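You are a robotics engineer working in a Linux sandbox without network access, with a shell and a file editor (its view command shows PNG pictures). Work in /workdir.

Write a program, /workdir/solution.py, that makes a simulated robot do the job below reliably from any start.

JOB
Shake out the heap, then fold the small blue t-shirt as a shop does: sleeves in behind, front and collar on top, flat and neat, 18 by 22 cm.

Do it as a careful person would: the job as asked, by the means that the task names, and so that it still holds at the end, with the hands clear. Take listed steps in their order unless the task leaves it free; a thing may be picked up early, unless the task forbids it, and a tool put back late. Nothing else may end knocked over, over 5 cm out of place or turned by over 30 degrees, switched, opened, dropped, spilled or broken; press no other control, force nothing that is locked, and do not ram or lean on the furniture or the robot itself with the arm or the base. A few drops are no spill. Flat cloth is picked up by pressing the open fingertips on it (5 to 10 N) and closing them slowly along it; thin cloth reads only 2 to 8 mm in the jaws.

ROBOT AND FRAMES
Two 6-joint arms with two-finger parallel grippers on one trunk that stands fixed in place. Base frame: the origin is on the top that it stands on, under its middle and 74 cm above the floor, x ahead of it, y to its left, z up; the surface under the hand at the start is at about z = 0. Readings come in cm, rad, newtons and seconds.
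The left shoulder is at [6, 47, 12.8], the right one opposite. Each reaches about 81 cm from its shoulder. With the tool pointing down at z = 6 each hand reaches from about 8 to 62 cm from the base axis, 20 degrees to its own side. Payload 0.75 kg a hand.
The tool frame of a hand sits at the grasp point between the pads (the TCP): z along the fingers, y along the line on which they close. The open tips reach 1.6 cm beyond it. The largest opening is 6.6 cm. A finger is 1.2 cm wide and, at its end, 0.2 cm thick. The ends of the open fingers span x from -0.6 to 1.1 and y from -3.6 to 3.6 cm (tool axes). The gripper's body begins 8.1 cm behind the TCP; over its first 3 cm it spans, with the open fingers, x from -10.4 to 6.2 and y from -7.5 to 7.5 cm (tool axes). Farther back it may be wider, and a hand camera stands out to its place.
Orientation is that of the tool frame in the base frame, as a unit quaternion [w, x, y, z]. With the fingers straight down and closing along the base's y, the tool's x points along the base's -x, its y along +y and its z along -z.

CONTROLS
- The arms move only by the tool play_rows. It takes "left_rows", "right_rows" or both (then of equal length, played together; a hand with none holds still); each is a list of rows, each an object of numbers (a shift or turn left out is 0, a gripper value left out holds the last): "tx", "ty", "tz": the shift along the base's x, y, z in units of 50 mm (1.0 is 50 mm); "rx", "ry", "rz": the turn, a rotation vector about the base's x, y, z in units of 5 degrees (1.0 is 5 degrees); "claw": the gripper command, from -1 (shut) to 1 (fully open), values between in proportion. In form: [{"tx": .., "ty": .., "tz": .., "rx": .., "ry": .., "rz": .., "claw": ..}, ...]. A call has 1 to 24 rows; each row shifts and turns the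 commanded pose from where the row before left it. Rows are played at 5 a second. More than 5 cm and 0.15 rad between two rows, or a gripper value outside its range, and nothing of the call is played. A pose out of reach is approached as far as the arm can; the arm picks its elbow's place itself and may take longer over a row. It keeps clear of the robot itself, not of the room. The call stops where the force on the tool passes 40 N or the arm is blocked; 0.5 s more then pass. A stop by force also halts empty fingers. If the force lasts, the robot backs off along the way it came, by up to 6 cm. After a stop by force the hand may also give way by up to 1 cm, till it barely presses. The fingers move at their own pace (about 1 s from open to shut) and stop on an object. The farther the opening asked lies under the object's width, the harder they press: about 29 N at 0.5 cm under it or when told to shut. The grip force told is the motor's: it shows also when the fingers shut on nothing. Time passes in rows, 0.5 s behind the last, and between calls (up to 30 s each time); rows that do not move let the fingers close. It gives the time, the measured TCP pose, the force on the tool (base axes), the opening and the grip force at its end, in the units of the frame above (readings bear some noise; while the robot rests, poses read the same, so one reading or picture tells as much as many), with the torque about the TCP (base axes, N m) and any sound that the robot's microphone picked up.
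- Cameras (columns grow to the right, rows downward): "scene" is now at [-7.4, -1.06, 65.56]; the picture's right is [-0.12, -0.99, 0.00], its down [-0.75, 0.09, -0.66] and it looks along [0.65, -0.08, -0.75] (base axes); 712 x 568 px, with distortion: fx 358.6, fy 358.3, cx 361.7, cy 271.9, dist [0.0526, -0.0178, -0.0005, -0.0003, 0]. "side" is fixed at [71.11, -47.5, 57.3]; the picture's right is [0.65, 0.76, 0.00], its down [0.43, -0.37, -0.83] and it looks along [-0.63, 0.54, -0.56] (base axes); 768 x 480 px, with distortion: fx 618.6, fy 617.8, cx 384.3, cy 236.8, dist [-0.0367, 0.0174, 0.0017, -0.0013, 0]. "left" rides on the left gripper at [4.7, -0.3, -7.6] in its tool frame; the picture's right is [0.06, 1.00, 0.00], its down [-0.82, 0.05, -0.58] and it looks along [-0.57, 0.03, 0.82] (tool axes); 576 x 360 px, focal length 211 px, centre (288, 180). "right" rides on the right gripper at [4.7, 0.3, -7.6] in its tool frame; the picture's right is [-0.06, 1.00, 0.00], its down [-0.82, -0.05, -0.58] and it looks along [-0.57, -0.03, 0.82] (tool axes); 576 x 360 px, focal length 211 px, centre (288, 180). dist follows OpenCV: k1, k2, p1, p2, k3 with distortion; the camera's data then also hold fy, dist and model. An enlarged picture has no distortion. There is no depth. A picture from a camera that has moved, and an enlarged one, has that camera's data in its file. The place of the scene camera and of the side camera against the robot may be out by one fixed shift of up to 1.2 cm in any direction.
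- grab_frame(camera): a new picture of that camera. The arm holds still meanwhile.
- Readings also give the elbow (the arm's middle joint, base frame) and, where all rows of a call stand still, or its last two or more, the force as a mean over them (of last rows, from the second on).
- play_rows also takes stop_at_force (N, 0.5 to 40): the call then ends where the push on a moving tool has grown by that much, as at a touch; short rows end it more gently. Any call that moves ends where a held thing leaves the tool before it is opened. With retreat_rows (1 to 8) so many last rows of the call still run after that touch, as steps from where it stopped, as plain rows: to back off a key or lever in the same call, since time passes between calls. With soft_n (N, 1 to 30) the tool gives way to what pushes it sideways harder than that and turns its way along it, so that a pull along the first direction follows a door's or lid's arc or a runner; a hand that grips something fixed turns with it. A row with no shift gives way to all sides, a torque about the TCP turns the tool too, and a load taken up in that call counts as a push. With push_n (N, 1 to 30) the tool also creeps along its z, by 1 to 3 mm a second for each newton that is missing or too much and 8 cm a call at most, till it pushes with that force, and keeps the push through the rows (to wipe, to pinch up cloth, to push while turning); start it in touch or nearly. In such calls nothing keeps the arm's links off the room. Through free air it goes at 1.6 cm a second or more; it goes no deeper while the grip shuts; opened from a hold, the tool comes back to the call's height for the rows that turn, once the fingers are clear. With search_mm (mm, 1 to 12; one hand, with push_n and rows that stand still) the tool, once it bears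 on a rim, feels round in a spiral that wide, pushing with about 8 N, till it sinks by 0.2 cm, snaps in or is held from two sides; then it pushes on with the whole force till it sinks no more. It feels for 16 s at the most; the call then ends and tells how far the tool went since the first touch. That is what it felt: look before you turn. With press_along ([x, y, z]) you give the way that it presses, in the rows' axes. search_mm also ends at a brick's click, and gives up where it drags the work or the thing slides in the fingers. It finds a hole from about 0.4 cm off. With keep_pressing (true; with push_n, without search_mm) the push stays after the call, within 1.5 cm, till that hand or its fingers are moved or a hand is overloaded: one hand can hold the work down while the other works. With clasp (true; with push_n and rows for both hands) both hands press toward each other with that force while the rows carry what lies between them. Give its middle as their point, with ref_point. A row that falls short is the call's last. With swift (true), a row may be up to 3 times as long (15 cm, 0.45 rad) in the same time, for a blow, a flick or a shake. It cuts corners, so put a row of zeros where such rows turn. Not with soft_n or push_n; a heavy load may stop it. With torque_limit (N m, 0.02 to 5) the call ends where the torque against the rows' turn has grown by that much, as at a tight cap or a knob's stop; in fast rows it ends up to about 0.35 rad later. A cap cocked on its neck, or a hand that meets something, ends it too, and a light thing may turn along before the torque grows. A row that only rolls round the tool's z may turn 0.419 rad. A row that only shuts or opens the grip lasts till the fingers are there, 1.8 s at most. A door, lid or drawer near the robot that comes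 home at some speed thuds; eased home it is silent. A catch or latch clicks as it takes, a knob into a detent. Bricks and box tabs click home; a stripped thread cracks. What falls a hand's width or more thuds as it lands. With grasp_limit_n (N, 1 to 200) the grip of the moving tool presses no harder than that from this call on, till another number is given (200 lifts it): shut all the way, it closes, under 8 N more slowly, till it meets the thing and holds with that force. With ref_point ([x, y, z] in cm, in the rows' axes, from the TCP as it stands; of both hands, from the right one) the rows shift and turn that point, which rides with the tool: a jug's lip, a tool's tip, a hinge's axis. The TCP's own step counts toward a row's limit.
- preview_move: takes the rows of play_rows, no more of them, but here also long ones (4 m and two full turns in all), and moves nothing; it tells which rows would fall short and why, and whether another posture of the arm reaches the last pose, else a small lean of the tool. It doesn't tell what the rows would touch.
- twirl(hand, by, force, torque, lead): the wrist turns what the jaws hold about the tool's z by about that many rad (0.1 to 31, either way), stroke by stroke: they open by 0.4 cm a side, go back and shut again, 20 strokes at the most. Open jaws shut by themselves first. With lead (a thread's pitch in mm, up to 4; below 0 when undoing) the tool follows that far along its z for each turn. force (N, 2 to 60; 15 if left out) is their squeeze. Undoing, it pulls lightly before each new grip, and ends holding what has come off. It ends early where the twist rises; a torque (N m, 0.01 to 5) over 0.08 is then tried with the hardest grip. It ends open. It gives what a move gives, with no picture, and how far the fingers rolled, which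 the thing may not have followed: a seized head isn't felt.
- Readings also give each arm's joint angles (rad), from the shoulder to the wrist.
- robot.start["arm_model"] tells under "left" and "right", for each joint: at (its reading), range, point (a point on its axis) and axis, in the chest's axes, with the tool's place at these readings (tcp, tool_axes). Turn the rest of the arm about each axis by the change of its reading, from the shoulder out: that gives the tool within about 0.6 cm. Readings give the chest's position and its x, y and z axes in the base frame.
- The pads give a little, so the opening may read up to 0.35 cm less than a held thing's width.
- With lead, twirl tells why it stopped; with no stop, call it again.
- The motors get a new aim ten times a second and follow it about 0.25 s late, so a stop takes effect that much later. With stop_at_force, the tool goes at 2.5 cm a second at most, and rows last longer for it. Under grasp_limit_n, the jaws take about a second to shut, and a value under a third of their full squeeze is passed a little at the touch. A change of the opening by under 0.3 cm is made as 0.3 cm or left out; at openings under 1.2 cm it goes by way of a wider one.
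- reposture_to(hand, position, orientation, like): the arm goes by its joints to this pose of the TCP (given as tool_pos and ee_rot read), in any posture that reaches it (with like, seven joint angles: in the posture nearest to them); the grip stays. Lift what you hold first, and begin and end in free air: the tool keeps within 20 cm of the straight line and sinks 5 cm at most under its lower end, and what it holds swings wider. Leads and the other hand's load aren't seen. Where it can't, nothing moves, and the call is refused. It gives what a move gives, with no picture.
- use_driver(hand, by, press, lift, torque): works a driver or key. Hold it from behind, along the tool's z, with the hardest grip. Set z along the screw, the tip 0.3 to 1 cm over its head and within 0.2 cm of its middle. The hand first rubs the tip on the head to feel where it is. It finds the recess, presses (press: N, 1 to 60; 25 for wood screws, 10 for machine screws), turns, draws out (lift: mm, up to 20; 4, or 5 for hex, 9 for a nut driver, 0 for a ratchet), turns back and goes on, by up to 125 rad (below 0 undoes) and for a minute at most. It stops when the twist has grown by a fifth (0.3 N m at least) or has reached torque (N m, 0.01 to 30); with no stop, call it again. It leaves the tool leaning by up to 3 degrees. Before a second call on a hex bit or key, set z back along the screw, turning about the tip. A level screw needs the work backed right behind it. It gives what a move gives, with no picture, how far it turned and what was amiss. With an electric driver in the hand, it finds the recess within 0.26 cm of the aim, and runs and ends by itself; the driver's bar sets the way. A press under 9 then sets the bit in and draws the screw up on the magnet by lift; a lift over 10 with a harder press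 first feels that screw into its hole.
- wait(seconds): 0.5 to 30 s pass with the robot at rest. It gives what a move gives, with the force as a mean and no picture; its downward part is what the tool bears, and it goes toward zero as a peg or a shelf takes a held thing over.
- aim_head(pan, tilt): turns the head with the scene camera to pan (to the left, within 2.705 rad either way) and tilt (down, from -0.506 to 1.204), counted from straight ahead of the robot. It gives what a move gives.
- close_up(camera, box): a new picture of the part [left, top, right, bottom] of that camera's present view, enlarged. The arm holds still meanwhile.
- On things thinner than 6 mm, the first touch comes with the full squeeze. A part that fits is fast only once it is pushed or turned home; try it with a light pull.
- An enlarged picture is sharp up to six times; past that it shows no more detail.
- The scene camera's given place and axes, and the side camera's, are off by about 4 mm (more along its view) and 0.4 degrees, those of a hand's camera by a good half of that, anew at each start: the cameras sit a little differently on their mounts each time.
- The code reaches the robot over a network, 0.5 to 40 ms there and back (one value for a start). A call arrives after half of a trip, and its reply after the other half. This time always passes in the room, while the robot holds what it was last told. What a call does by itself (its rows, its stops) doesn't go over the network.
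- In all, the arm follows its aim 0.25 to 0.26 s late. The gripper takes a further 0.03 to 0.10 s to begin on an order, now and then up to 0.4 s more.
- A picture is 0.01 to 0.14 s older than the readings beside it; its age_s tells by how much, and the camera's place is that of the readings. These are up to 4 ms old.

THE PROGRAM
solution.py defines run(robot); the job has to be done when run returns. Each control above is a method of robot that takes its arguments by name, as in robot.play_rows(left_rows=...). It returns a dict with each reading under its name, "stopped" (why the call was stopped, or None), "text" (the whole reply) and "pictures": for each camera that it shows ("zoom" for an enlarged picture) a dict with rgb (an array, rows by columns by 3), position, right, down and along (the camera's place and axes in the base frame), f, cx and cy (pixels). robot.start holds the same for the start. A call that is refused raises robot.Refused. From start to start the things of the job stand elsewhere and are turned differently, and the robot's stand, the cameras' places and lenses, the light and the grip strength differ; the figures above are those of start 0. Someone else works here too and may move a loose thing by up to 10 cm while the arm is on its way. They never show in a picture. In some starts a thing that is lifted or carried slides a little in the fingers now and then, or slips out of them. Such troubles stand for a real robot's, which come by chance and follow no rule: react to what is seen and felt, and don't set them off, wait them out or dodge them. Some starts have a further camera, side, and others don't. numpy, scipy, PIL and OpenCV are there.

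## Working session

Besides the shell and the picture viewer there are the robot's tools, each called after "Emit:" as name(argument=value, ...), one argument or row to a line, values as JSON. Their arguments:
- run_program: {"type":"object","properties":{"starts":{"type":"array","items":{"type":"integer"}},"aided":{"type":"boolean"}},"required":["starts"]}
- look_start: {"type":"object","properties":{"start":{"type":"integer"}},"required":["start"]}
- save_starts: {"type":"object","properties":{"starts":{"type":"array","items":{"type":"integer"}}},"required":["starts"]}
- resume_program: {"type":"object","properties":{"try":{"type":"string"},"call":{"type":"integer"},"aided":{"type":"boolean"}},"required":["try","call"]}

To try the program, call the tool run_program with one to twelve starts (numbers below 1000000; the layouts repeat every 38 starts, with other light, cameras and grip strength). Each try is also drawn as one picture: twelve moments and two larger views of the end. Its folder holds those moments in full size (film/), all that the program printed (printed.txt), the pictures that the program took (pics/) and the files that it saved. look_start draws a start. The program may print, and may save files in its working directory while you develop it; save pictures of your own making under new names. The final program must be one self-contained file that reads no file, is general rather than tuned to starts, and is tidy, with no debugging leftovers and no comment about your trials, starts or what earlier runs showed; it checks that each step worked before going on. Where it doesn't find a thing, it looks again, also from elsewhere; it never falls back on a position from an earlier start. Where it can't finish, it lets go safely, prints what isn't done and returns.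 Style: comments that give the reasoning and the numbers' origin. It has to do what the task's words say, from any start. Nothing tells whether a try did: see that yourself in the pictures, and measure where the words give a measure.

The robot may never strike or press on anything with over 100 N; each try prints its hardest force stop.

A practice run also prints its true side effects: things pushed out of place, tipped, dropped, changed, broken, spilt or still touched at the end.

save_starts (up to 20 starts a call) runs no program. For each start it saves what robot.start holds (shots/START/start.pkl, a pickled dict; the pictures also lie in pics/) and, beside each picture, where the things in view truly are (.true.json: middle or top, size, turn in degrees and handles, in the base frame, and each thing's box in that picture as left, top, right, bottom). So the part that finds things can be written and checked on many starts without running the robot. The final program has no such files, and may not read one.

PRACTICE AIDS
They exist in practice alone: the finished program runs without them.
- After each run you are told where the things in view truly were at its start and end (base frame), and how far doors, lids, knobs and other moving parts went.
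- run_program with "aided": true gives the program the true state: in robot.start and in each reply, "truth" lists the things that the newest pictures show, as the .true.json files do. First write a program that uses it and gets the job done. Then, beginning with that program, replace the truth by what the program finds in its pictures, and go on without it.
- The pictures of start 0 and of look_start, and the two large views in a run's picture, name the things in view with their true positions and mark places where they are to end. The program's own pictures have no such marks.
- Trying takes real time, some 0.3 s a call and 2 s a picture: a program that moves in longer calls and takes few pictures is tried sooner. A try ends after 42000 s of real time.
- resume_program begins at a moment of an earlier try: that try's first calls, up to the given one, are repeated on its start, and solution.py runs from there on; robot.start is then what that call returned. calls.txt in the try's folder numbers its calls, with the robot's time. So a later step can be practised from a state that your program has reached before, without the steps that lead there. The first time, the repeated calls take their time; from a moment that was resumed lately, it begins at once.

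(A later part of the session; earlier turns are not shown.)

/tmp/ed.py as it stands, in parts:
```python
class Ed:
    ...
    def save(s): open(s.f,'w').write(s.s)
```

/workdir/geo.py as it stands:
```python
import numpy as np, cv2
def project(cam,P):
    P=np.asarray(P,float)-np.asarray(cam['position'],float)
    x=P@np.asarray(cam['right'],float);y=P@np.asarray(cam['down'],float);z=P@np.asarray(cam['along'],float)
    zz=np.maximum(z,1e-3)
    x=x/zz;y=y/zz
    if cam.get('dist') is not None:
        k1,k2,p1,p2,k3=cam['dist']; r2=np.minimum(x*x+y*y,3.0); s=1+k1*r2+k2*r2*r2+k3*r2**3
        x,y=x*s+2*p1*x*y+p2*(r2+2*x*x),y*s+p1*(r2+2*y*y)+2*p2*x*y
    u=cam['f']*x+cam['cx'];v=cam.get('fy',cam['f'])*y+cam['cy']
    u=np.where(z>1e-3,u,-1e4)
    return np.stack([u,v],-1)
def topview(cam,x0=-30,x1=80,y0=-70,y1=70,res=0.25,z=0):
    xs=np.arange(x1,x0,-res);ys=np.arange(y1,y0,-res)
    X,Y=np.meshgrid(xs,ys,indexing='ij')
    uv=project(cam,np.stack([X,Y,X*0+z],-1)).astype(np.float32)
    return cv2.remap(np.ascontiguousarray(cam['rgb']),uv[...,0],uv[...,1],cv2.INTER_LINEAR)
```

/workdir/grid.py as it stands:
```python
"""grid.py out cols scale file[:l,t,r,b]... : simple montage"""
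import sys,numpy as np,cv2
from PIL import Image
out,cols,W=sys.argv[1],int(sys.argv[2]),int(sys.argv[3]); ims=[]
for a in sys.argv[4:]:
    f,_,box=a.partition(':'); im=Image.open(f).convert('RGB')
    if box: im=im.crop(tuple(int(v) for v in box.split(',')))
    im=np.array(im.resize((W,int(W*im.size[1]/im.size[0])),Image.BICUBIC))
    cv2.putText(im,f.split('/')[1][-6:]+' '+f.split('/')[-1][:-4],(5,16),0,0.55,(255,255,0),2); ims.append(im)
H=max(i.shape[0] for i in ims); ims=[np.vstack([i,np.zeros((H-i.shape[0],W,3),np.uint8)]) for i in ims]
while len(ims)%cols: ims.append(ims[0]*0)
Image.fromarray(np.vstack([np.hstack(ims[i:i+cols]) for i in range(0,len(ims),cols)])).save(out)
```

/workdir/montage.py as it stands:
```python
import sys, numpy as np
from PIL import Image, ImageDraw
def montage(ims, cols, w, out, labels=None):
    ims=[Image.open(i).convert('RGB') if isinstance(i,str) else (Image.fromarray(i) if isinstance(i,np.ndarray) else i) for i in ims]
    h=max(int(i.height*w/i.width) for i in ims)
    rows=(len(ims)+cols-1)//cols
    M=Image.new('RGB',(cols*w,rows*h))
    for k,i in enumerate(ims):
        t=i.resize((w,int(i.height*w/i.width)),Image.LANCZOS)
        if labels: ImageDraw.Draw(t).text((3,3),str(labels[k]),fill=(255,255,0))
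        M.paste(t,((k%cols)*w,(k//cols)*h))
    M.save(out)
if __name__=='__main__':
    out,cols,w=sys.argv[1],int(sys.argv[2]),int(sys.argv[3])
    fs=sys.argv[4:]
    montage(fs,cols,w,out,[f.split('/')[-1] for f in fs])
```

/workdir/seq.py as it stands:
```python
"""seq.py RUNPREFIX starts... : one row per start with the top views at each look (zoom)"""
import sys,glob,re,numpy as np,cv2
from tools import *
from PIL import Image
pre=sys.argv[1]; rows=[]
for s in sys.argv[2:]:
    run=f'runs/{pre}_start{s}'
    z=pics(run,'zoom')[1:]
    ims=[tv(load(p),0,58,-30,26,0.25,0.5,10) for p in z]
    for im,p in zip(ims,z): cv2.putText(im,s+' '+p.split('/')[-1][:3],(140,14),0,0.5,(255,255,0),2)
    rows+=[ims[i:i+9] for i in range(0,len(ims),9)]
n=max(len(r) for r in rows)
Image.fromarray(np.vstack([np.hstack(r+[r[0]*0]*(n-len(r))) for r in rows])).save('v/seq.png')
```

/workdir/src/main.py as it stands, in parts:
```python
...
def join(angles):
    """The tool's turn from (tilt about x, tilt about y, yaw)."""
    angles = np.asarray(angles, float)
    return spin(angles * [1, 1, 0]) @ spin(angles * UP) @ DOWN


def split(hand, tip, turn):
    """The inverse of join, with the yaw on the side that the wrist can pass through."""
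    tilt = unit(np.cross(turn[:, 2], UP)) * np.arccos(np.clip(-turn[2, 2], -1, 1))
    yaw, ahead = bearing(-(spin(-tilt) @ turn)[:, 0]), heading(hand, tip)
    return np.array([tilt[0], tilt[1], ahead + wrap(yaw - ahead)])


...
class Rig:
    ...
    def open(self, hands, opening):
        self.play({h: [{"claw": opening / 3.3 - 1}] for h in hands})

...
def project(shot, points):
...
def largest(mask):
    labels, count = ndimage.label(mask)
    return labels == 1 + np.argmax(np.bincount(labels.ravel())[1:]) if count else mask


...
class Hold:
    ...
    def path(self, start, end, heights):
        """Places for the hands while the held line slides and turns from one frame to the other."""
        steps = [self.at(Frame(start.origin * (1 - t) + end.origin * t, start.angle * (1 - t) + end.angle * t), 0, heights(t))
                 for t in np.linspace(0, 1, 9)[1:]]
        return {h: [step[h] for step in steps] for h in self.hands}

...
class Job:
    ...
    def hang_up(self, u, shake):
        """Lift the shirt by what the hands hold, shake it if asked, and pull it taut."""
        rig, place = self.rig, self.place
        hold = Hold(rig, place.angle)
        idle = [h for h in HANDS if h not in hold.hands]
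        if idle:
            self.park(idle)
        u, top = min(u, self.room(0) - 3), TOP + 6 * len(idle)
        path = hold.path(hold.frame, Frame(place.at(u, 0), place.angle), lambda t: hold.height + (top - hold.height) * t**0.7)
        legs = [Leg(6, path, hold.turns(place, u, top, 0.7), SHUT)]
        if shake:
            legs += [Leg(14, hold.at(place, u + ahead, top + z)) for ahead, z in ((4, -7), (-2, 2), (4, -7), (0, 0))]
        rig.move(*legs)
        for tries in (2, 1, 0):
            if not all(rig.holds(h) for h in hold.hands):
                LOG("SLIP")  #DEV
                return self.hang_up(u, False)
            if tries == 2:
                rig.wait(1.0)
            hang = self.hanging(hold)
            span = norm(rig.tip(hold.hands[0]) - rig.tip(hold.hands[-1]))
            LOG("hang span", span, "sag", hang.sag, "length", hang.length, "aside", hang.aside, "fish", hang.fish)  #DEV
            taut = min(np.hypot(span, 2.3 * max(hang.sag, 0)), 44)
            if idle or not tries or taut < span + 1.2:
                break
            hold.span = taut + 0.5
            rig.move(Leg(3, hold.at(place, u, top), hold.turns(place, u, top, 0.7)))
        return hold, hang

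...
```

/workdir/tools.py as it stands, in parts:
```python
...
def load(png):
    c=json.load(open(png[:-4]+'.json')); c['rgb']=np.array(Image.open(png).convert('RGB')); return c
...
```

```bash
cd /workdir && cat > t_col.py <<'E'
import sys,glob,numpy as np,cv2
from PIL import Image
from scipy import ndimage
sys.path.insert(0,'src'); import main as M
rows=[]
for run in sorted(glob.glob('runs/0[01][890-2]_start*')):
    F=[];B=[];T=[]
    for p in sorted(glob.glob(run+'/pics/*_scene.png'))[1::2]:
        c=cv2.GaussianBlur(np.array(Image.open(p).convert('RGB')),(0,0),0.6).astype(float); r,g,b=np.moveaxis(c,-1,0)
        blue=M.largest(ndimage.binary_opening((b-r>0.2*b+4)&(b>g)&(g>r),iterations=2))
        if blue.sum()<1500: continue
        full=ndimage.binary_fill_holes(blue); hole=ndimage.binary_erosion(full&~blue,iterations=2)&(r>b+20)&(b>0.75*g)
        core=ndimage.binary_erosion(blue,iterations=3)
        B.append(np.percentile(((b-r)/b)[core],3))
        if hole.sum()>30: F.append([np.median(((r-g)/r)[hole]),np.median((b/g)[hole]),np.median(r[hole])/b[core].mean()])
        t=c[400:470,250:470].reshape(-1,3); t=t[(t[:,0]>t[:,2]+10)&(t[:,0]>60)]
        if len(t)>500: T.append([np.percentile((t[:,0]-t[:,1])/t[:,0],99),np.percentile(t[:,2]/t[:,1],99)])
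    if F: F=np.array(F); rows.append([F[:,0].min(),F[:,1].min(),F[:,2].min(),min(B),*np.median(T,0)]); 
rows=np.array(rows); print(len(rows)); print('fish (r-g)/r, b/g, r/blue | blue (b-r)/b | table (r-g)/r, b/g'); print(np.percentile(rows,[0,5,25,50,75,95,100],axis=0).round(2))
E
timeout 560 python3 t_col.py
```

```text
45
fish (r-g)/r, b/g, r/blue | blue (b-r)/b | table (r-g)/r, b/g
[[0.26 0.9  0.42 0.27 0.14 0.78]
 [0.31 0.91 0.72 0.28 0.17 0.82]
 [0.49 0.95 1.08 0.32 0.2  0.85]
 [0.61 0.98 1.22 0.37 0.22 0.87]
 [0.65 1.02 1.29 0.46 0.24 0.89]
 [0.68 1.06 1.57 0.5  0.27 0.92]
 [0.76 1.14 1.7  0.57 0.28 0.92]]/workdir/t_col.py:14: RuntimeWarning: divide by zero encountered in divide
  B.append(np.percentile(((b-r)/b)[core],3))
/workdir/t_col.py:14: RuntimeWarning: invalid value encountered in divide
  B.append(np.percentile(((b-r)/b)[core],3))
/workdir/t_col.py:15: RuntimeWarning: divide by zero encountered in divide
  if hole.sum()>30: F.append([np.median(((r-g)/r)[hole]),np.median((b/g)[hole]),np.median(r[hole])/b[core].mean()])
/workdir/t_col.py:15: RuntimeWarning: invalid value encountered in divide
  if hole.sum()>30: F.append([np.median(((r-g)/r)[hole]),np.median((b/g)[hole]),np.median(r[hole])/b[core].mean()])
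```

```bash
cd /workdir && python3 seq.py 012 212 227 250 192 && for s in 212 227 250; do echo "--- $s"; grep -E '^(==|hang|TURN|SLIP|MISHAP|table|place|pinch)' runs/012_start$s/log.txt | awk '!/^place/ || !s++' | cut -c1-62 | sed 's/hang span/h/; s/ fish.*//; s/ cost.*//' | head -32 | tr '\n' '|'; done; grep -h -B1 '^EMPTY' runs/01[012]_start*/log.txt | grep -o ' w0\.0[0-9]* ' | sort | uniq -c
```

```text
--- 212
place [7.04, 14.31, 0.0] 15.0 508.4 bias [0.0, 0.0, 0.0]|table [(0.0, 85.0), (-0.5, 36.6)]|== tips|pinch {'left': [12.9, -12.1], 'right': [25.6, -24.9]}|h 19.61 sag 8.6 length 27.4 aside -1.0|h 27.49 sag 8.0 length 27.4 aside -8.1|h 32.5 sag 6.6 length 25.4 aside -7.0|pinch {'left': [29.6, 30.7]}|h 36.62 sag 3.2 length 28.2 aside 5.9|pinch {'left': [25.6, 35.6]}|h 41.54 sag 4.0 length 29.8 aside 16.8|pinch {'left': [22.4, 31.5]}|h 38.55 sag 3.8 length 31.8 aside 9.5|pinch {'right': [18.3, 17.7]}|h 24.06 sag 0.2 length 42.8 aside -16.1|== hem|pinch {'right': [26.0, 10.1], 'left': [20.6, 37.1]}|SLIP|MISHAP the shirt is not in the fingers|== tips|pinch {'left': [3.5, 25.3], 'right': [7.8, -8.0]}|h 34.2 sag 4.6 length 25.8 aside 0.2|h 34.91 sag 4.2 length 24.6 aside 1.4|h 36.32 sag 1.8 length 23.8 aside 0.3|pinch {'left': [25.4, 32.4]}|h 38.11 sag 4.6 length 35.2 aside 7.3|h 39.84 sag 2.8 length 33.8 aside 7.9|pinch {'left': [25.5, 26.3]}|h 35.2 sag 3.4 length 35.0 aside 2.5|pinch {'right': [23.8, 24.8]}|h 26.8 sag 2.4 length 46.6 aside 0.3|pinch {'right': [24.2, 5.4]}|--- 227
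place [10.5, 0.0, 0.0] 0.0 237.62 bias [0.0, 0.0, 0.0]|table [(0.0, 85.0), (0.0, 41.5)]|== tips|pinch {'left': [4.9, -18.7], 'right': [19.6, -32.9]}|h 19.7 sag 0.6 length 19.4 aside -5.2|pinch {'right': [34.9, -4.0]}|h 25.08 sag 2.8 length 33.2 aside 11.3|pinch {'left': [30.7, 15.1]}|h 35.32 sag 7.6 length 41.4 aside -2.6|h 39.87 sag 5.8 length 39.8 aside -4.2|h 41.13 sag 5.4 length 38.4 aside -3.4|MISHAP the shirt shows no free end|== tips|pinch {'left': [9.6, 22.0], 'right': [17.7, -11.9]}|h 35.75 sag 7.2 length 40.8 aside 10.5|h 39.53 sag 5.2 length 37.8 aside 4.8|h 40.09 sag 4.6 length 38.2 aside 6.1|pinch {'right': [29.5, -10.5]}|h 37.8 sag 4.2 length 40.8 aside -8.5|h 40.22 sag 3.8 length 38.6 aside -9.6|pinch {'right': [22.5, -8.2]}|h 33.73 sag 5.2 length 36.8 aside 5.5|h 34.91 sag 4.8 length 36.2 aside 5.5|h 37.13 sag 4.2 length 35.4 aside 5.0|pinch {'left': [30.3, -7.8]}|h 25.56 sag 3.4 length 47.4 aside -7.2|pinch {'left': [22.8, 23.5]}|h 0.0 sag -0.4 length 54.6 aside -1.0|pinch {'left': [30.6, 1.9]}|h 31.84 sag 8.8 length 27.6 aside 1.9|h 37.37 sag 1.6 length 25.2 aside 3.0|pinch {'right': [31.5, -0.7]}|--- 250
place [7.04, -14.31, 0.0] -15.0 613.45 bias [0.0, 0.0, 0.0]|table [(0.0, 85.0), (0.0, 35.1)]|== tips|pinch {'left': [12.0, -12.3], 'right': [24.4, -24.9]}|h 19.63 sag 6.4 length 25.2 aside -5.9|h 22.92 sag 6.2 length 28.2 aside -8.2|h 27.25 sag 5.6 length 27.6 aside -7.2|pinch {'right': [26.3, -28.9]}|h 33.93 sag 13.6 length 38.8 aside -10.65|h 42.87 sag 9.2 length 35.0 aside -10.6|pinch {'right': [19.2, -30.1]}|h 39.98 sag 7.8 length 37.2 aside -8.7|h 43.2 sag 5.4 length 37.2 aside 11.0|pinch {'left': [22.8, 2.1]}|h 0.0 sag 0.6 length 30.0 aside 10.2|MISHAP the shirt is not in sight|== tips|pinch {'left': [8.9, -10.3], 'right': [28.9, -30.7]}|h 30.21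 sag 9.0 length 26.8 aside 0.9|h 35.3 sag 11.6 length 25.4 aside -1.0|h 44.84 sag 5.6 length 20.0 aside -4.2|pinch {'right': [29.7, -29.9]}|h 39.31 sag 1.8 length 32.6 aside 3.7|pinch {'right': [12.3, -38.5]}|MISHAP a hand did not get to the cloth|== hem|pinch {'right': [10.6, -36.4], 'left': [27.2, -13.7]}|h 28.16 sag -0.4 length 43.4 aside -12.5|MISHAP the shirt is not in sight|MISHAP the shirt is not in sight|MISHAP the shirt is not in sight|MISHAP the shirt is not in sight|     12  w0.0 
```

View /workdir/v/seq.png

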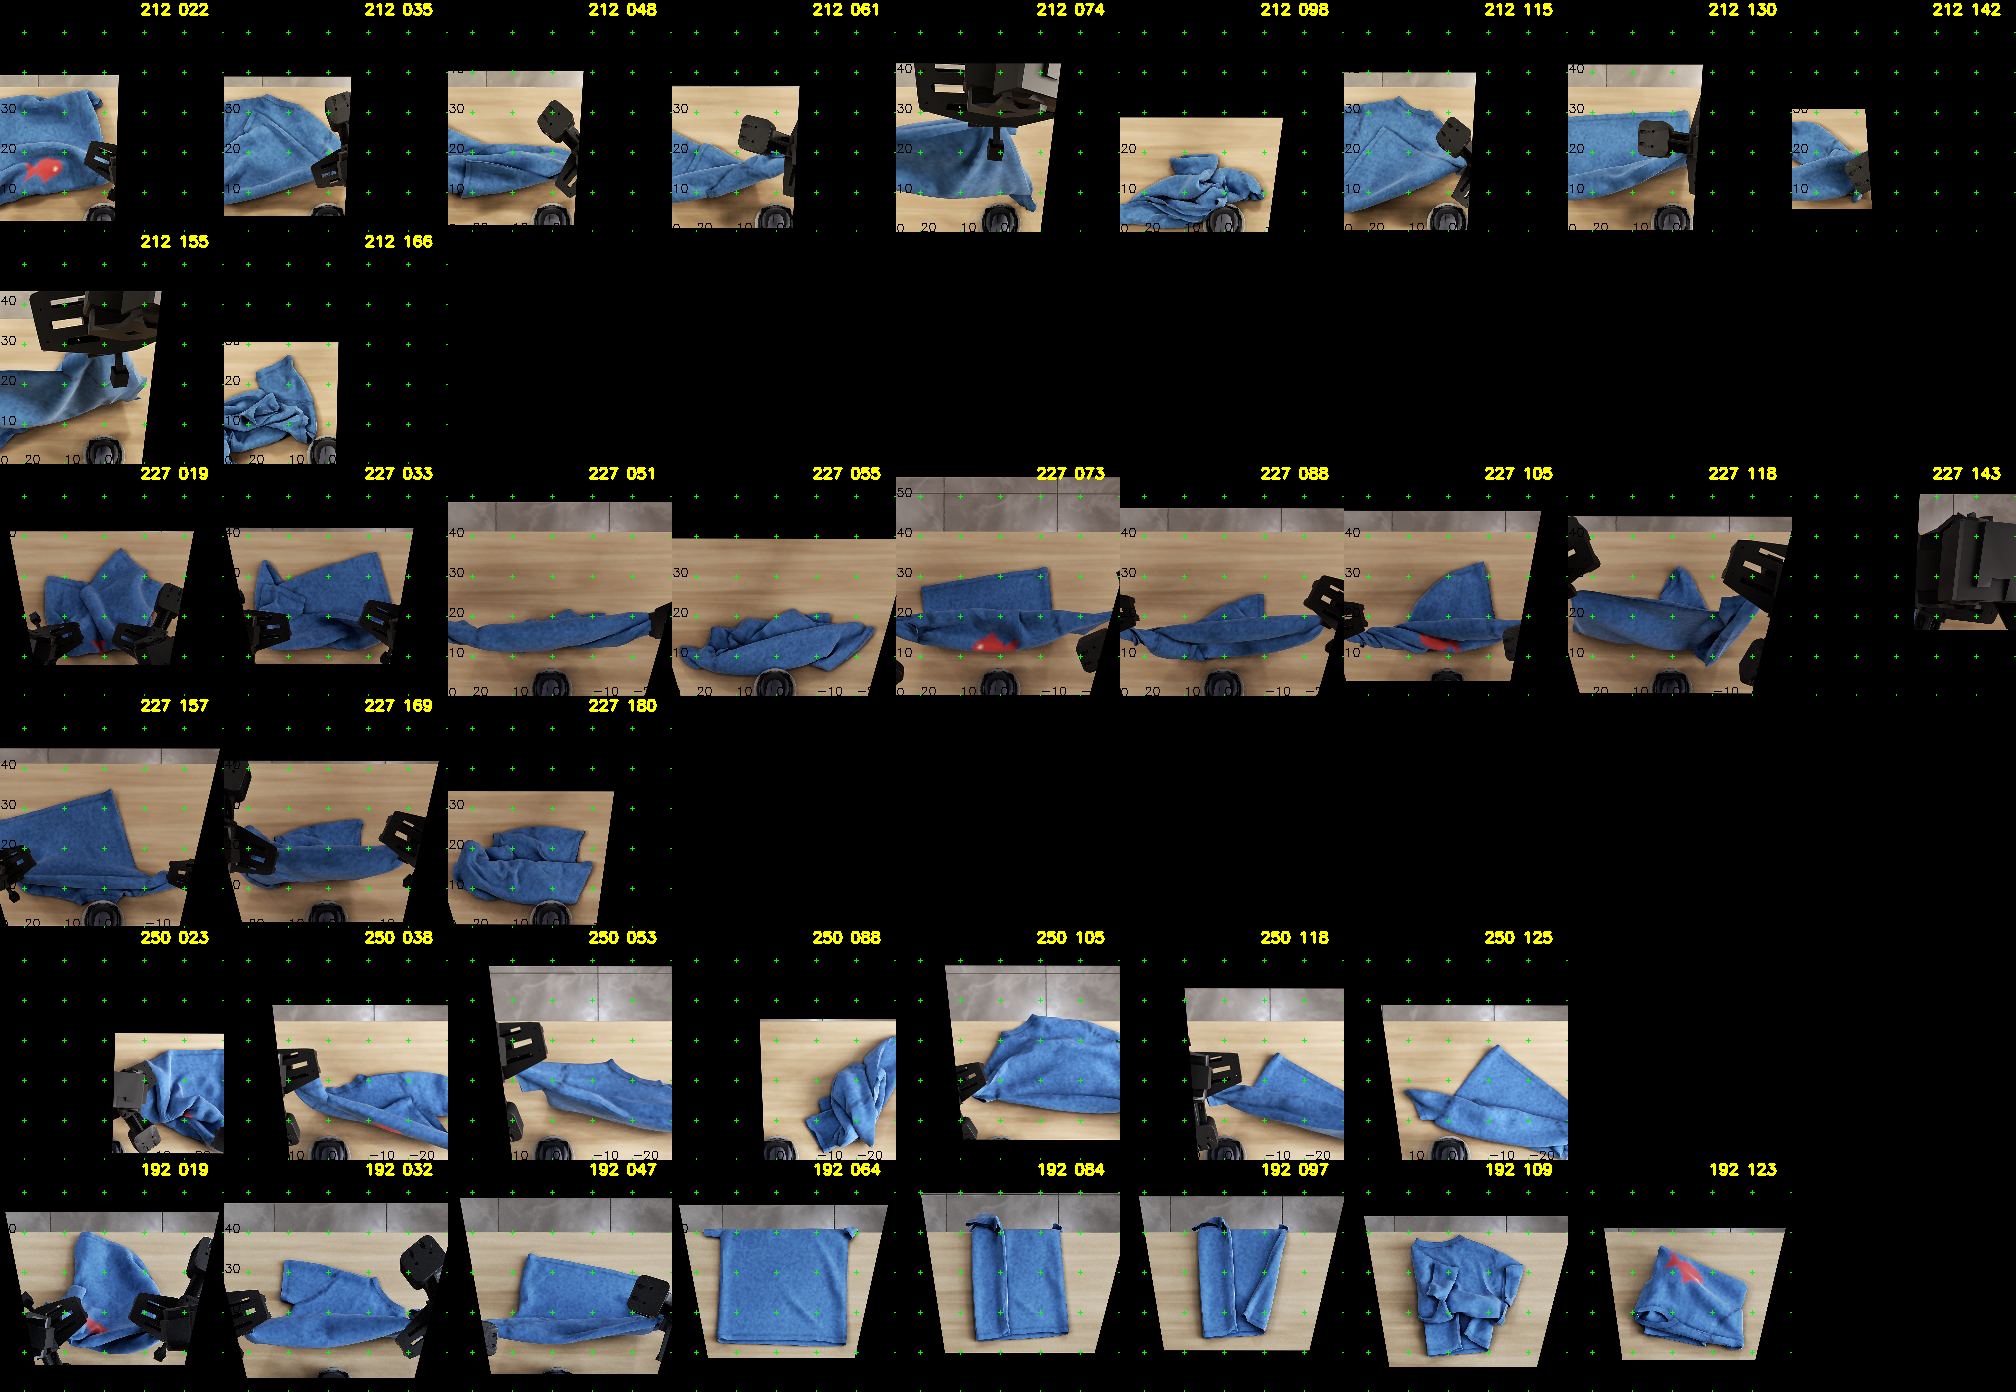

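```bash
cd /workdir && python3 - <<'E'
import ast,re
for run in ('012_start192','012_start224','012_start219','012_start193','012_start250','011_start154'):
    L=open(f'runs/{run}/log.txt').read().split('\n'); out=[]
    for i,l in enumerate(L):
        if ' pic scene [{' in l:
            t=[t for t in ast.literal_eval(l[l.index('[{'):]) if 'shirt' in t['name']]
            nxt=[x for x in L[i+1:i+4] if x.startswith(('hang','spread','side done','RESULT'))]
            if t and nxt: out.append(f"{nxt[0].split()[0]}:{t[0].get('lies_open')}")
    print(run,' '.join(out))
E
python3 grid.py v/a.png 3 620 runs/012_start250/pics/000_scene.png runs/012_start250/film/00_0s.png runs/012_start227/film/00_0s.png runs/012_start192/film/00_0s.png $(ls runs/012_start250/film/* | sed -n '8p;9p') ; ls runs/012_start{212,250,227,192}/pics/000_*png
```

```text
012_start192 spread?:0.2 hang:0.15 hang:0.19 hang:0.2 hang:0.17 hang:0.13 spread?:0.67 side:0.48 side:0.41 RESULT:0.33
012_start224 spread?:0.2 hang:0.16 hang:0.16 hang:0.22 hang:0.18 hang:0.18 hang:0.12 spread?:0.85 hang:0.12 spread?:0.84 hang:0.11 spread?:0.85 side:0.67 side:0.46 RESULT:0.26
012_start219 spread?:0.2 hang:0.17 hang:0.2 hang:0.2 hang:0.18 hang:0.13 spread?:0.93 hang:0.12 spread?:0.92 hang:0.13 spread?:0.93 side:0.69 side:0.51 RESULT:0.28
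012_start193 spread?:0.21 hang:0.16 hang:0.17 hang:0.16 hang:0.21 hang:0.21 hang:0.19 hang:0.18 hang:0.15 hang:0.2 spread?:0.32 hang:0.17 hang:0.18 hang:0.17 hang:0.19 hang:0.14 spread?:0.98 side:0.74 side:0.52 RESULT:0.26
012_start250 spread?:0.2 hang:0.15 hang:0.15 hang:0.17 hang:0.21 hang:0.22 hang:0.24 hang:0.24 hang:0.36 spread?:0.26 hang:0.23 hang:0.25 hang:0.26 hang:0.17 spread?:0.46 hang:0.16
011_start154 spread?:0.2 hang:0.17 hang:0.21 hang:0.18 hang:0.18 hang:0.17 hang:0.15 spread?:0.68 hang:0.15 spread?:0.67 hang:0.12 spread?:0.71 side:0.56 side:0.41 RESULT:0.32
runs/012_start192/pics/000_left.png
runs/012_start192/pics/000_right.png
runs/012_start192/pics/000_scene.png
runs/012_start192/pics/000_side.png
runs/012_start212/pics/000_left.png
runs/012_start212/pics/000_right.png
runs/012_start212/pics/000_scene.png
runs/012_start212/pics/000_side.png
runs/012_start227/pics/000_left.png
runs/012_start227/pics/000_right.png
runs/012_start227/pics/000_scene.png
runs/012_start227/pics/000_side.png
runs/012_start250/pics/000_left.png
runs/012_start250/pics/000_right.png
runs/012_start250/pics/000_scene.png
runs/012_start250/pics/000_side.png
```

View /workdir/v/a.png

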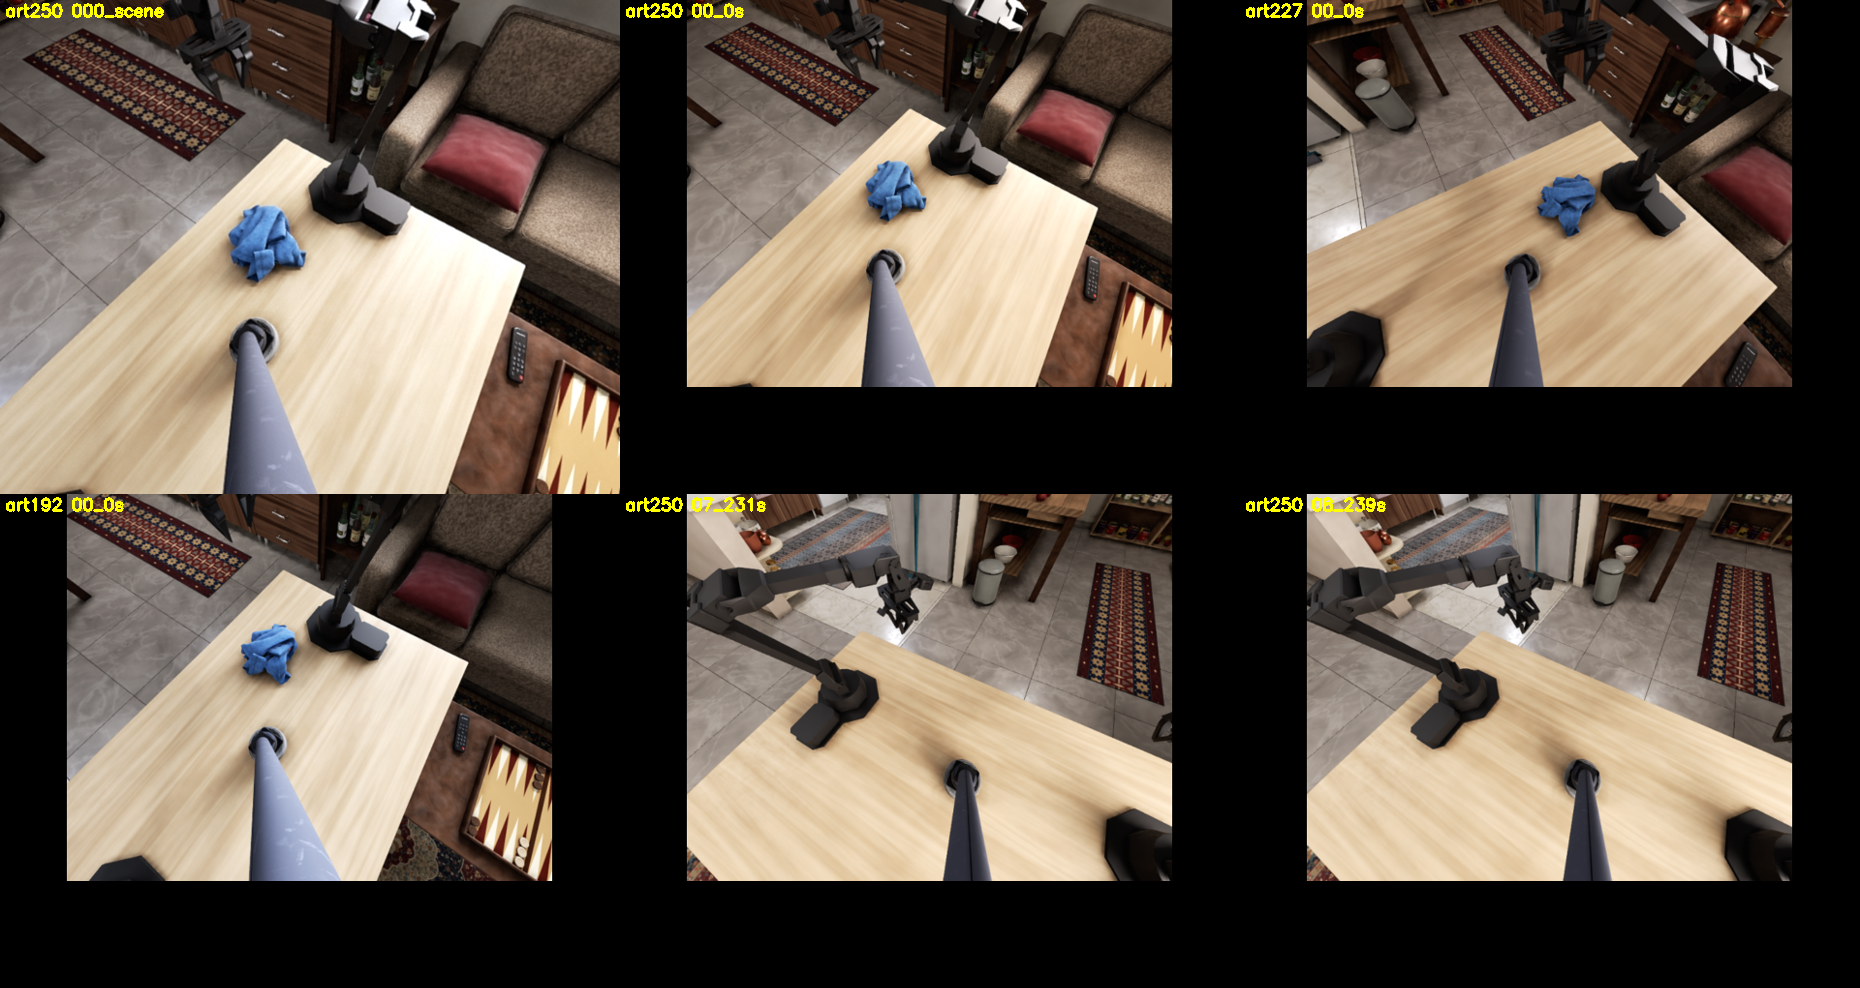

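```bash
cd /workdir && f(){ awk '/== fold/{p=1} p' runs/012_start$1/log.txt | grep -v 'pic \|^place\|^look\|  |' | sed 's/ stop=None//; s/ g[0-9.]*//g; s/rows=//' | cut -c1-150; }; echo 192; f 192 | sed -n '18,42p'; echo 203; f 203 | sed -n '19,36p'; echo 193; f 193 | sed -n '37,56p'
```

```text
192
  [68] t=97.5 8 L [38.9, 3.8, 2.9] F[-4.4, 5.3, 1.9] w0.39 R [14.2, 2.3, 1.9] F[1.1, 5.0, -0.7] w0.2
fold [7.73, 0.08]oal [8.3, 0.03] spare 1.09
  to [38.87, 1.79, 2.57] [14.54, 2.37, 1.77]
  [70] t=98.5 2 L [38.9, 1.7, 2.5] F[-3.7, 5.8, -1.7] w0.39 R [14.4, 2.2, 1.9] F[0.2, 2.1, -1.1] w0.2
fold [8.48, 0.02]oal [8.3, 0.03] spare -0.12
  to [38.92, 1.73, 2.57] [14.54, 2.37, 1.77]
  [72] t=99.3 1 L [38.9, 1.6, 2.5] F[-5.4, 6.2, -0.3] w0.39 R [14.5, 2.2, 1.9] F[-1.4, -1.3, -0.1] w0.2
  [73] t=100.5 1 L [38.9, 1.6, 2.5] F[-4.1, 4.7, -0.7] w1.99 R [14.6, 2.2, 2.0] F[-0.9, -1.4, -1.9] w1.99
  to [27.0, 35.0, 19.0] [27.0, -35.0, 19.0]
  [74] t=103.3 11 L [27.1, 34.3, 19.6] F[2.2, -1.6, 1.6] w1.99 R [26.7, -34.2, 19.4] F[1.0, 0.1, -2.5] w1.99
side done: width 22.91 length 31.25 lines [11.33, 0.0] [-12.2, 0.06]
pinch {'left': [16.6, -14.6], 'right': [37.5, -12.3]} cost 0.48
  turns {'left': [-9.0, -18.0, -28.0], 'right': [0.0, -0.0, 2.0]}
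  to [15.78, -14.42, 4.0] [37.48, -12.27, 4.0]
  [77] t=106.3 10 L [15.7, -13.7, 3.7] F[0.0, 2.7, 0.5] w3.19 R [37.8, -12.3, 5.0] F[1.1, 1.0, 1.6] w3.89
realign left [16.59, -14.61, 0.0] [0.6, 0.2, 0.0] 0.88
realign right [37.48, -12.27, 0.0] [-0.2, -1.6, 0.0] 0.92
  to [16.38, -14.22, 0.7] [37.28, -13.87, 0.7]
  [81] t=107.9 4 L [16.4, -14.2, 0.7] F[-0.4, 1.2, 1.3] w3.19 R [37.3, -13.9, 0.7] F[1.8, 0.3, 1.4] w3.89
  [82] t=109.8 5 L [17.1, -14.3, 0.4] F[1.4, 1.8, 7.0] w0.25 R [37.4, -13.3, 0.0] F[1.4, 3.3, 10.4] w0.22
  to [17.56, -4.53, 3.04] [38.19, -10.27, 3.24]
  [83] t=111.5 5 L [17.0, -4.1, 1.4] F[2.3, -5.1, -1.6] w0.25 R [37.8, -11.1, 2.4] F[-5.1, -3.8, 0.0] w0.22
fold Noneoal [5.28, 0.05] spare 0
  to [17.56, -4.53, 2.24] [37.81, -11.13, 2.44]
  [85] t=112.3 1 L [17.4, -4.1, 1.8] F[-0.1, 1.4, -2.4] w0.25 R [37.8, -11.0, 2.4] F[-4.1, -4.5, -0.5] w0.22
203
side done: width 23.31 length 43.66 lines [11.55, 0.0] [-10.32, -0.12]
pinch {'left': [14.2, -16.9], 'right': [47.1, -17.7]} cost 0.71
  turns {'left': [-16.0, -18.0, -41.0], 'right': [0.0, -0.0, 4.0]}
  to [13.01, -16.5, 4.0] [47.05, -17.68, 4.0]
  [133] t=181.9 10 L [12.9, -15.7, 3.8] F[-0.2, -1.0, 1.8] w3.24 R [47.5, -18.0, 4.1] F[1.3, 0.6, 1.5] w3.9
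realign left [14.17, -16.9, 0.0] [1.2, 1.2, 0.0] 0.9
realign right [47.05, -17.68, 0.0] [-0.4, -0.8, 0.0] 0.92
  to [14.21, -15.3, 0.7] [46.65, -18.48, 0.7]
  [137] t=183.1 3 L [14.0, -15.4, 0.7] F[0.3, -2.2, 0.8] w3.24 R [46.5, -18.4, 0.7] F[0.6, 0.3, 1.3] w3.9
  [138] t=185.4 5 L [14.2, -15.6, -0.3] F[0.2, 2.4, 7.5] w0.27 R [46.6, -18.2, 0.3] F[0.6, 1.0, 9.7] w0.36
  to [14.85, -6.99, 2.3] [46.94, -8.38, 3.47]
  [139] t=187.0 5 L [14.7, -6.4, -0.2] F[0.5, -5.6, -0.8] w0.27 R [46.6, -9.0, 2.7] F[-5.4, -5.8, -1.6] w0.33
fold [-3.92, -0.12]oal [5.05, 0.05] spare 0.96
  to [14.85, -6.99, 1.5] [46.5, -7.29, 2.67]
  [141] t=188.0 2 L [14.7, -6.7, 0.9] F[-0.6, 0.5, -2.7] w0.27 R [46.4, -7.3, 2.5] F[-6.6, -6.2, -1.0] w0.33
  [142] t=188.9 1 L [14.8, -6.8, 1.0] F[-0.1, -0.8, -2.2] w1.98 R [46.5, -7.3, 2.6] F[-6.1, -6.5, -0.2] w2.04
  to [27.0, 35.0, 19.0] [27.0, -35.0, 19.0]
  [143] t=191.8 11 L [27.3, 33.9, 20.9] F[0.4, -0.2, -2.5] w1.98 R [27.4, -34.5, 19.3] F[3.4, 2.0, 1.6] w2.04
193
side done: width 17.12 length 44.15 lines [8.04, 0.04] [-7.96, -0.04]
pinch {'left': [51.6, 6.0], 'right': [51.8, -10.0]} cost 0.37
  turns {'left': [-16.0, -1.0, -87.0], 'right': [16.0, -3.0, 78.0]}
  to [51.56, 5.96, 4.0] [51.8, -10.59, 4.0]
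  [157] t=218.4 8 L [51.9, 6.6, 4.6] F[1.3, -0.7, 1.6] w4.19 R [51.3, -11.0, 4.1] F[1.4, 0.6, 1.5] w4.25
realign left [51.56, 5.96, 0.0] [-0.2, -0.4, 0.0] 0.84
realign right [51.84, -10.05, 0.0] [0.6, 0.0, 0.0] 0.91
  to [51.36, 5.56, 0.7] [52.4, -10.59, 0.7]
  [161] t=219.9 4 L [51.3, 5.5, 0.8] F[-6.5, 5.8, 3.6] w4.21 R [52.3, -10.9, 0.8] F[-5.4, -4.1, 3.6] w4.25
  [162] t=222.4 5 L [51.2, 5.1, 0.7] F[-5.4, 3.7, 7.6] w0.36 R [52.4, -10.4, 0.6] F[-2.9, -2.7, 7.4] w0.29
across: length 44.15 line 39.01 travel 39.51 pull 4.2 hem [10.54, -4.43, 0.0]
  to [13.77, 3.77, 2.69] [15.08, -12.42, 2.61]
  [163] t=226.4 17 L [14.1, 3.8, 2.5] F[0.2, -0.7, 1.3] w0.36 R [15.3, -12.7, 2.2] F[1.6, -1.9, 1.7] w0.29
  [165] t=227.6 1 L [14.0, 3.9, 2.3] F[0.3, 0.4, 0.8] w2.95 R [15.2, -12.7, 2.1] F[0.5, -2.8, 1.0] w2.99
  to [27.0, 35.0, 19.0] [27.0, -35.0, 19.0]
  [166] t=230.6 12 L [26.7, 34.7, 18.4] F[-0.7, 1.8, -2.3] w2.95 R [26.7, -34.6, 18.9] F[-3.0, -1.1, -2.1] w2.99
RESULT 18.08 21.49 fill 0.96 fish 25.48 post 11.12
FLAWS []
```

```bash
cd /workdir && python3 - <<'E'
import glob,re,ast,numpy as np
R=[]
for f in glob.glob('runs/01[12]_start*/log.txt'):
    L=[l for l in open(f).read().split('\n') if not l.startswith(('     |','across')) and ' pic ' not in l]
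    for i,l in enumerate(L[:-3]):
        if 'rows=5 stop=None' in l and L[i-1].startswith('  [') and L[i+1].startswith('  to') and L[i+2].startswith('  ['):
            P={h:(ast.literal_eval(p),ast.literal_eval(F),float(g)) for h,p,F,g in re.findall(r'([LR]) (\[.*?\]) F(\[.*?\]) w[\d.]+ g([\d.]+)',l)}
            T=[ast.literal_eval(x) for x in re.findall(r'\[.*?\]',L[i+1])]
            E=re.findall(r'([LR]) (\[.*?\]) F',L[i+2])
            if len(T)!=len(E): continue
            for t,(h,e) in zip(T,E):
                e=ast.literal_eval(e)
                if h in P and P[h][2]>10 and t[2]<6:
                    s=47 if h=='L' else -47; p=P[h][0]
                    R.append((np.hypot(p[0]-6,p[1]-s),np.hypot(e[0]-6,e[1]-s),P[h][1][2],e[2]-t[2],np.hypot(p[0]-e[0],p[1]-e[1])))
R=np.array(R)
for name,m in (('near',(R[:,0]>56)&(R[:,4]<18)),('far',(R[:,0]<52)&(R[:,4]<32)),('across',R[:,4]>33)):
    print(name,m.sum(),'reach',R[m,0].mean().round(),R[m,1].mean().round(),'err',np.percentile(R[m,3],[0,10,50,90,100]).round(1),'corr F',np.corrcoef(R[m,2],R[m,3])[0,1].round(2))
E
```

```text
near 26 reach 61.0 52.0 err [-2.5 -2.3 -1.7 -1.  -0.6] corr F 0.14
far 35 reach 47.0 52.0 err [-1.5 -1.2 -0.6 -0.   0. ] corr F 0.08
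across 13 reach 59.0 40.0 err [-0.5 -0.4 -0.2  0.4  0.6] corr F -0.05
```

```bash
cd /workdir && python3 - <<'E'
import glob,numpy as np
from PIL import Image
from tools import *
import sys; sys.path.insert(0,'src'); import main as M
ims=[]
for s in (203,192):
    p=sorted(glob.glob(f'runs/012_start{s}/pics/*side.png'))[-2:]
    if len(p)<2 or '000_' in p[0]: p=[sorted(glob.glob(f'runs/012_start{s}/pics/*scene.png'))[i] for i in (-4,-1)]
    for q in p:
        sh=load(q); c=M.project(sh,np.array([21.,-3,1.5])); im=Image.open(q).convert('RGB').crop((c[0]-140,c[1]-85,c[0]+140,c[1]+85)).resize((700,425),Image.BICUBIC); ims.append(np.array(im))
Image.fromarray(np.vstack([np.hstack(ims[i:i+2]) for i in range(0,len(ims),2)])).save('v/a.png')
E
awk '/RESULT/{p=1} p' runs/012_start203/log.txt | grep 'rows=' | cut -c1-140
```

```text
  [158] t=209.6 rows=8 stop=None L [29.0, 2.7, 1.8] F[0.7, -0.6, 2.2] w2.97 g0.0 R [28.8, -8.4, 2.4] F[0.3, 0.4, 2.3] w3.0 g0.0
  [159] t=211.3 rows=6 stop=None L [29.0, 2.4, 0.5] F[-0.2, 0.4, 7.3] w2.97 g0.2 R [28.7, -8.2, 1.4] F[-0.3, -1.6, 9.5] w3.0 g0.3
  [160] t=212.4 rows=3 stop=None L [28.6, 3.1, 5.7] F[0.5, 0.7, -2.1] w2.97 g0.1 R [28.4, -8.9, 6.9] F[0.2, -0.2, -3.1] w3.0 g0.0
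  [162] t=214.4 rows=5 stop=None L [20.5, 3.0, 4.1] F[1.2, -1.6, 2.7] w2.97 g0.1 R [20.1, -8.1, 3.8] F[0.3, -0.4, 2.5] w3.0 g0.0
  [163] t=216.2 rows=6 stop=None L [20.5, 3.0, 2.1] F[0.2, -0.1, 2.2] w2.97 g0.1 R [20.1, -8.0, 2.0] F[-0.4, -0.3, 4.3] w3.0 g0.1
  [164] t=217.3 rows=3 stop=None L [20.2, 3.4, 8.0] F[0.1, 0.1, -1.8] w2.97 g0.1 R [19.9, -8.7, 8.0] F[0.3, -0.2, -2.3] w3.0 g0.1
  [166] t=219.7 rows=8 stop=None L [27.4, 34.5, 20.4] F[0.1, -0.3, -3.1] w2.97 g0.0 R [26.9, -34.4, 19.9] F[-0.1, -0.3, -1.2] w3.0 g0.0
```

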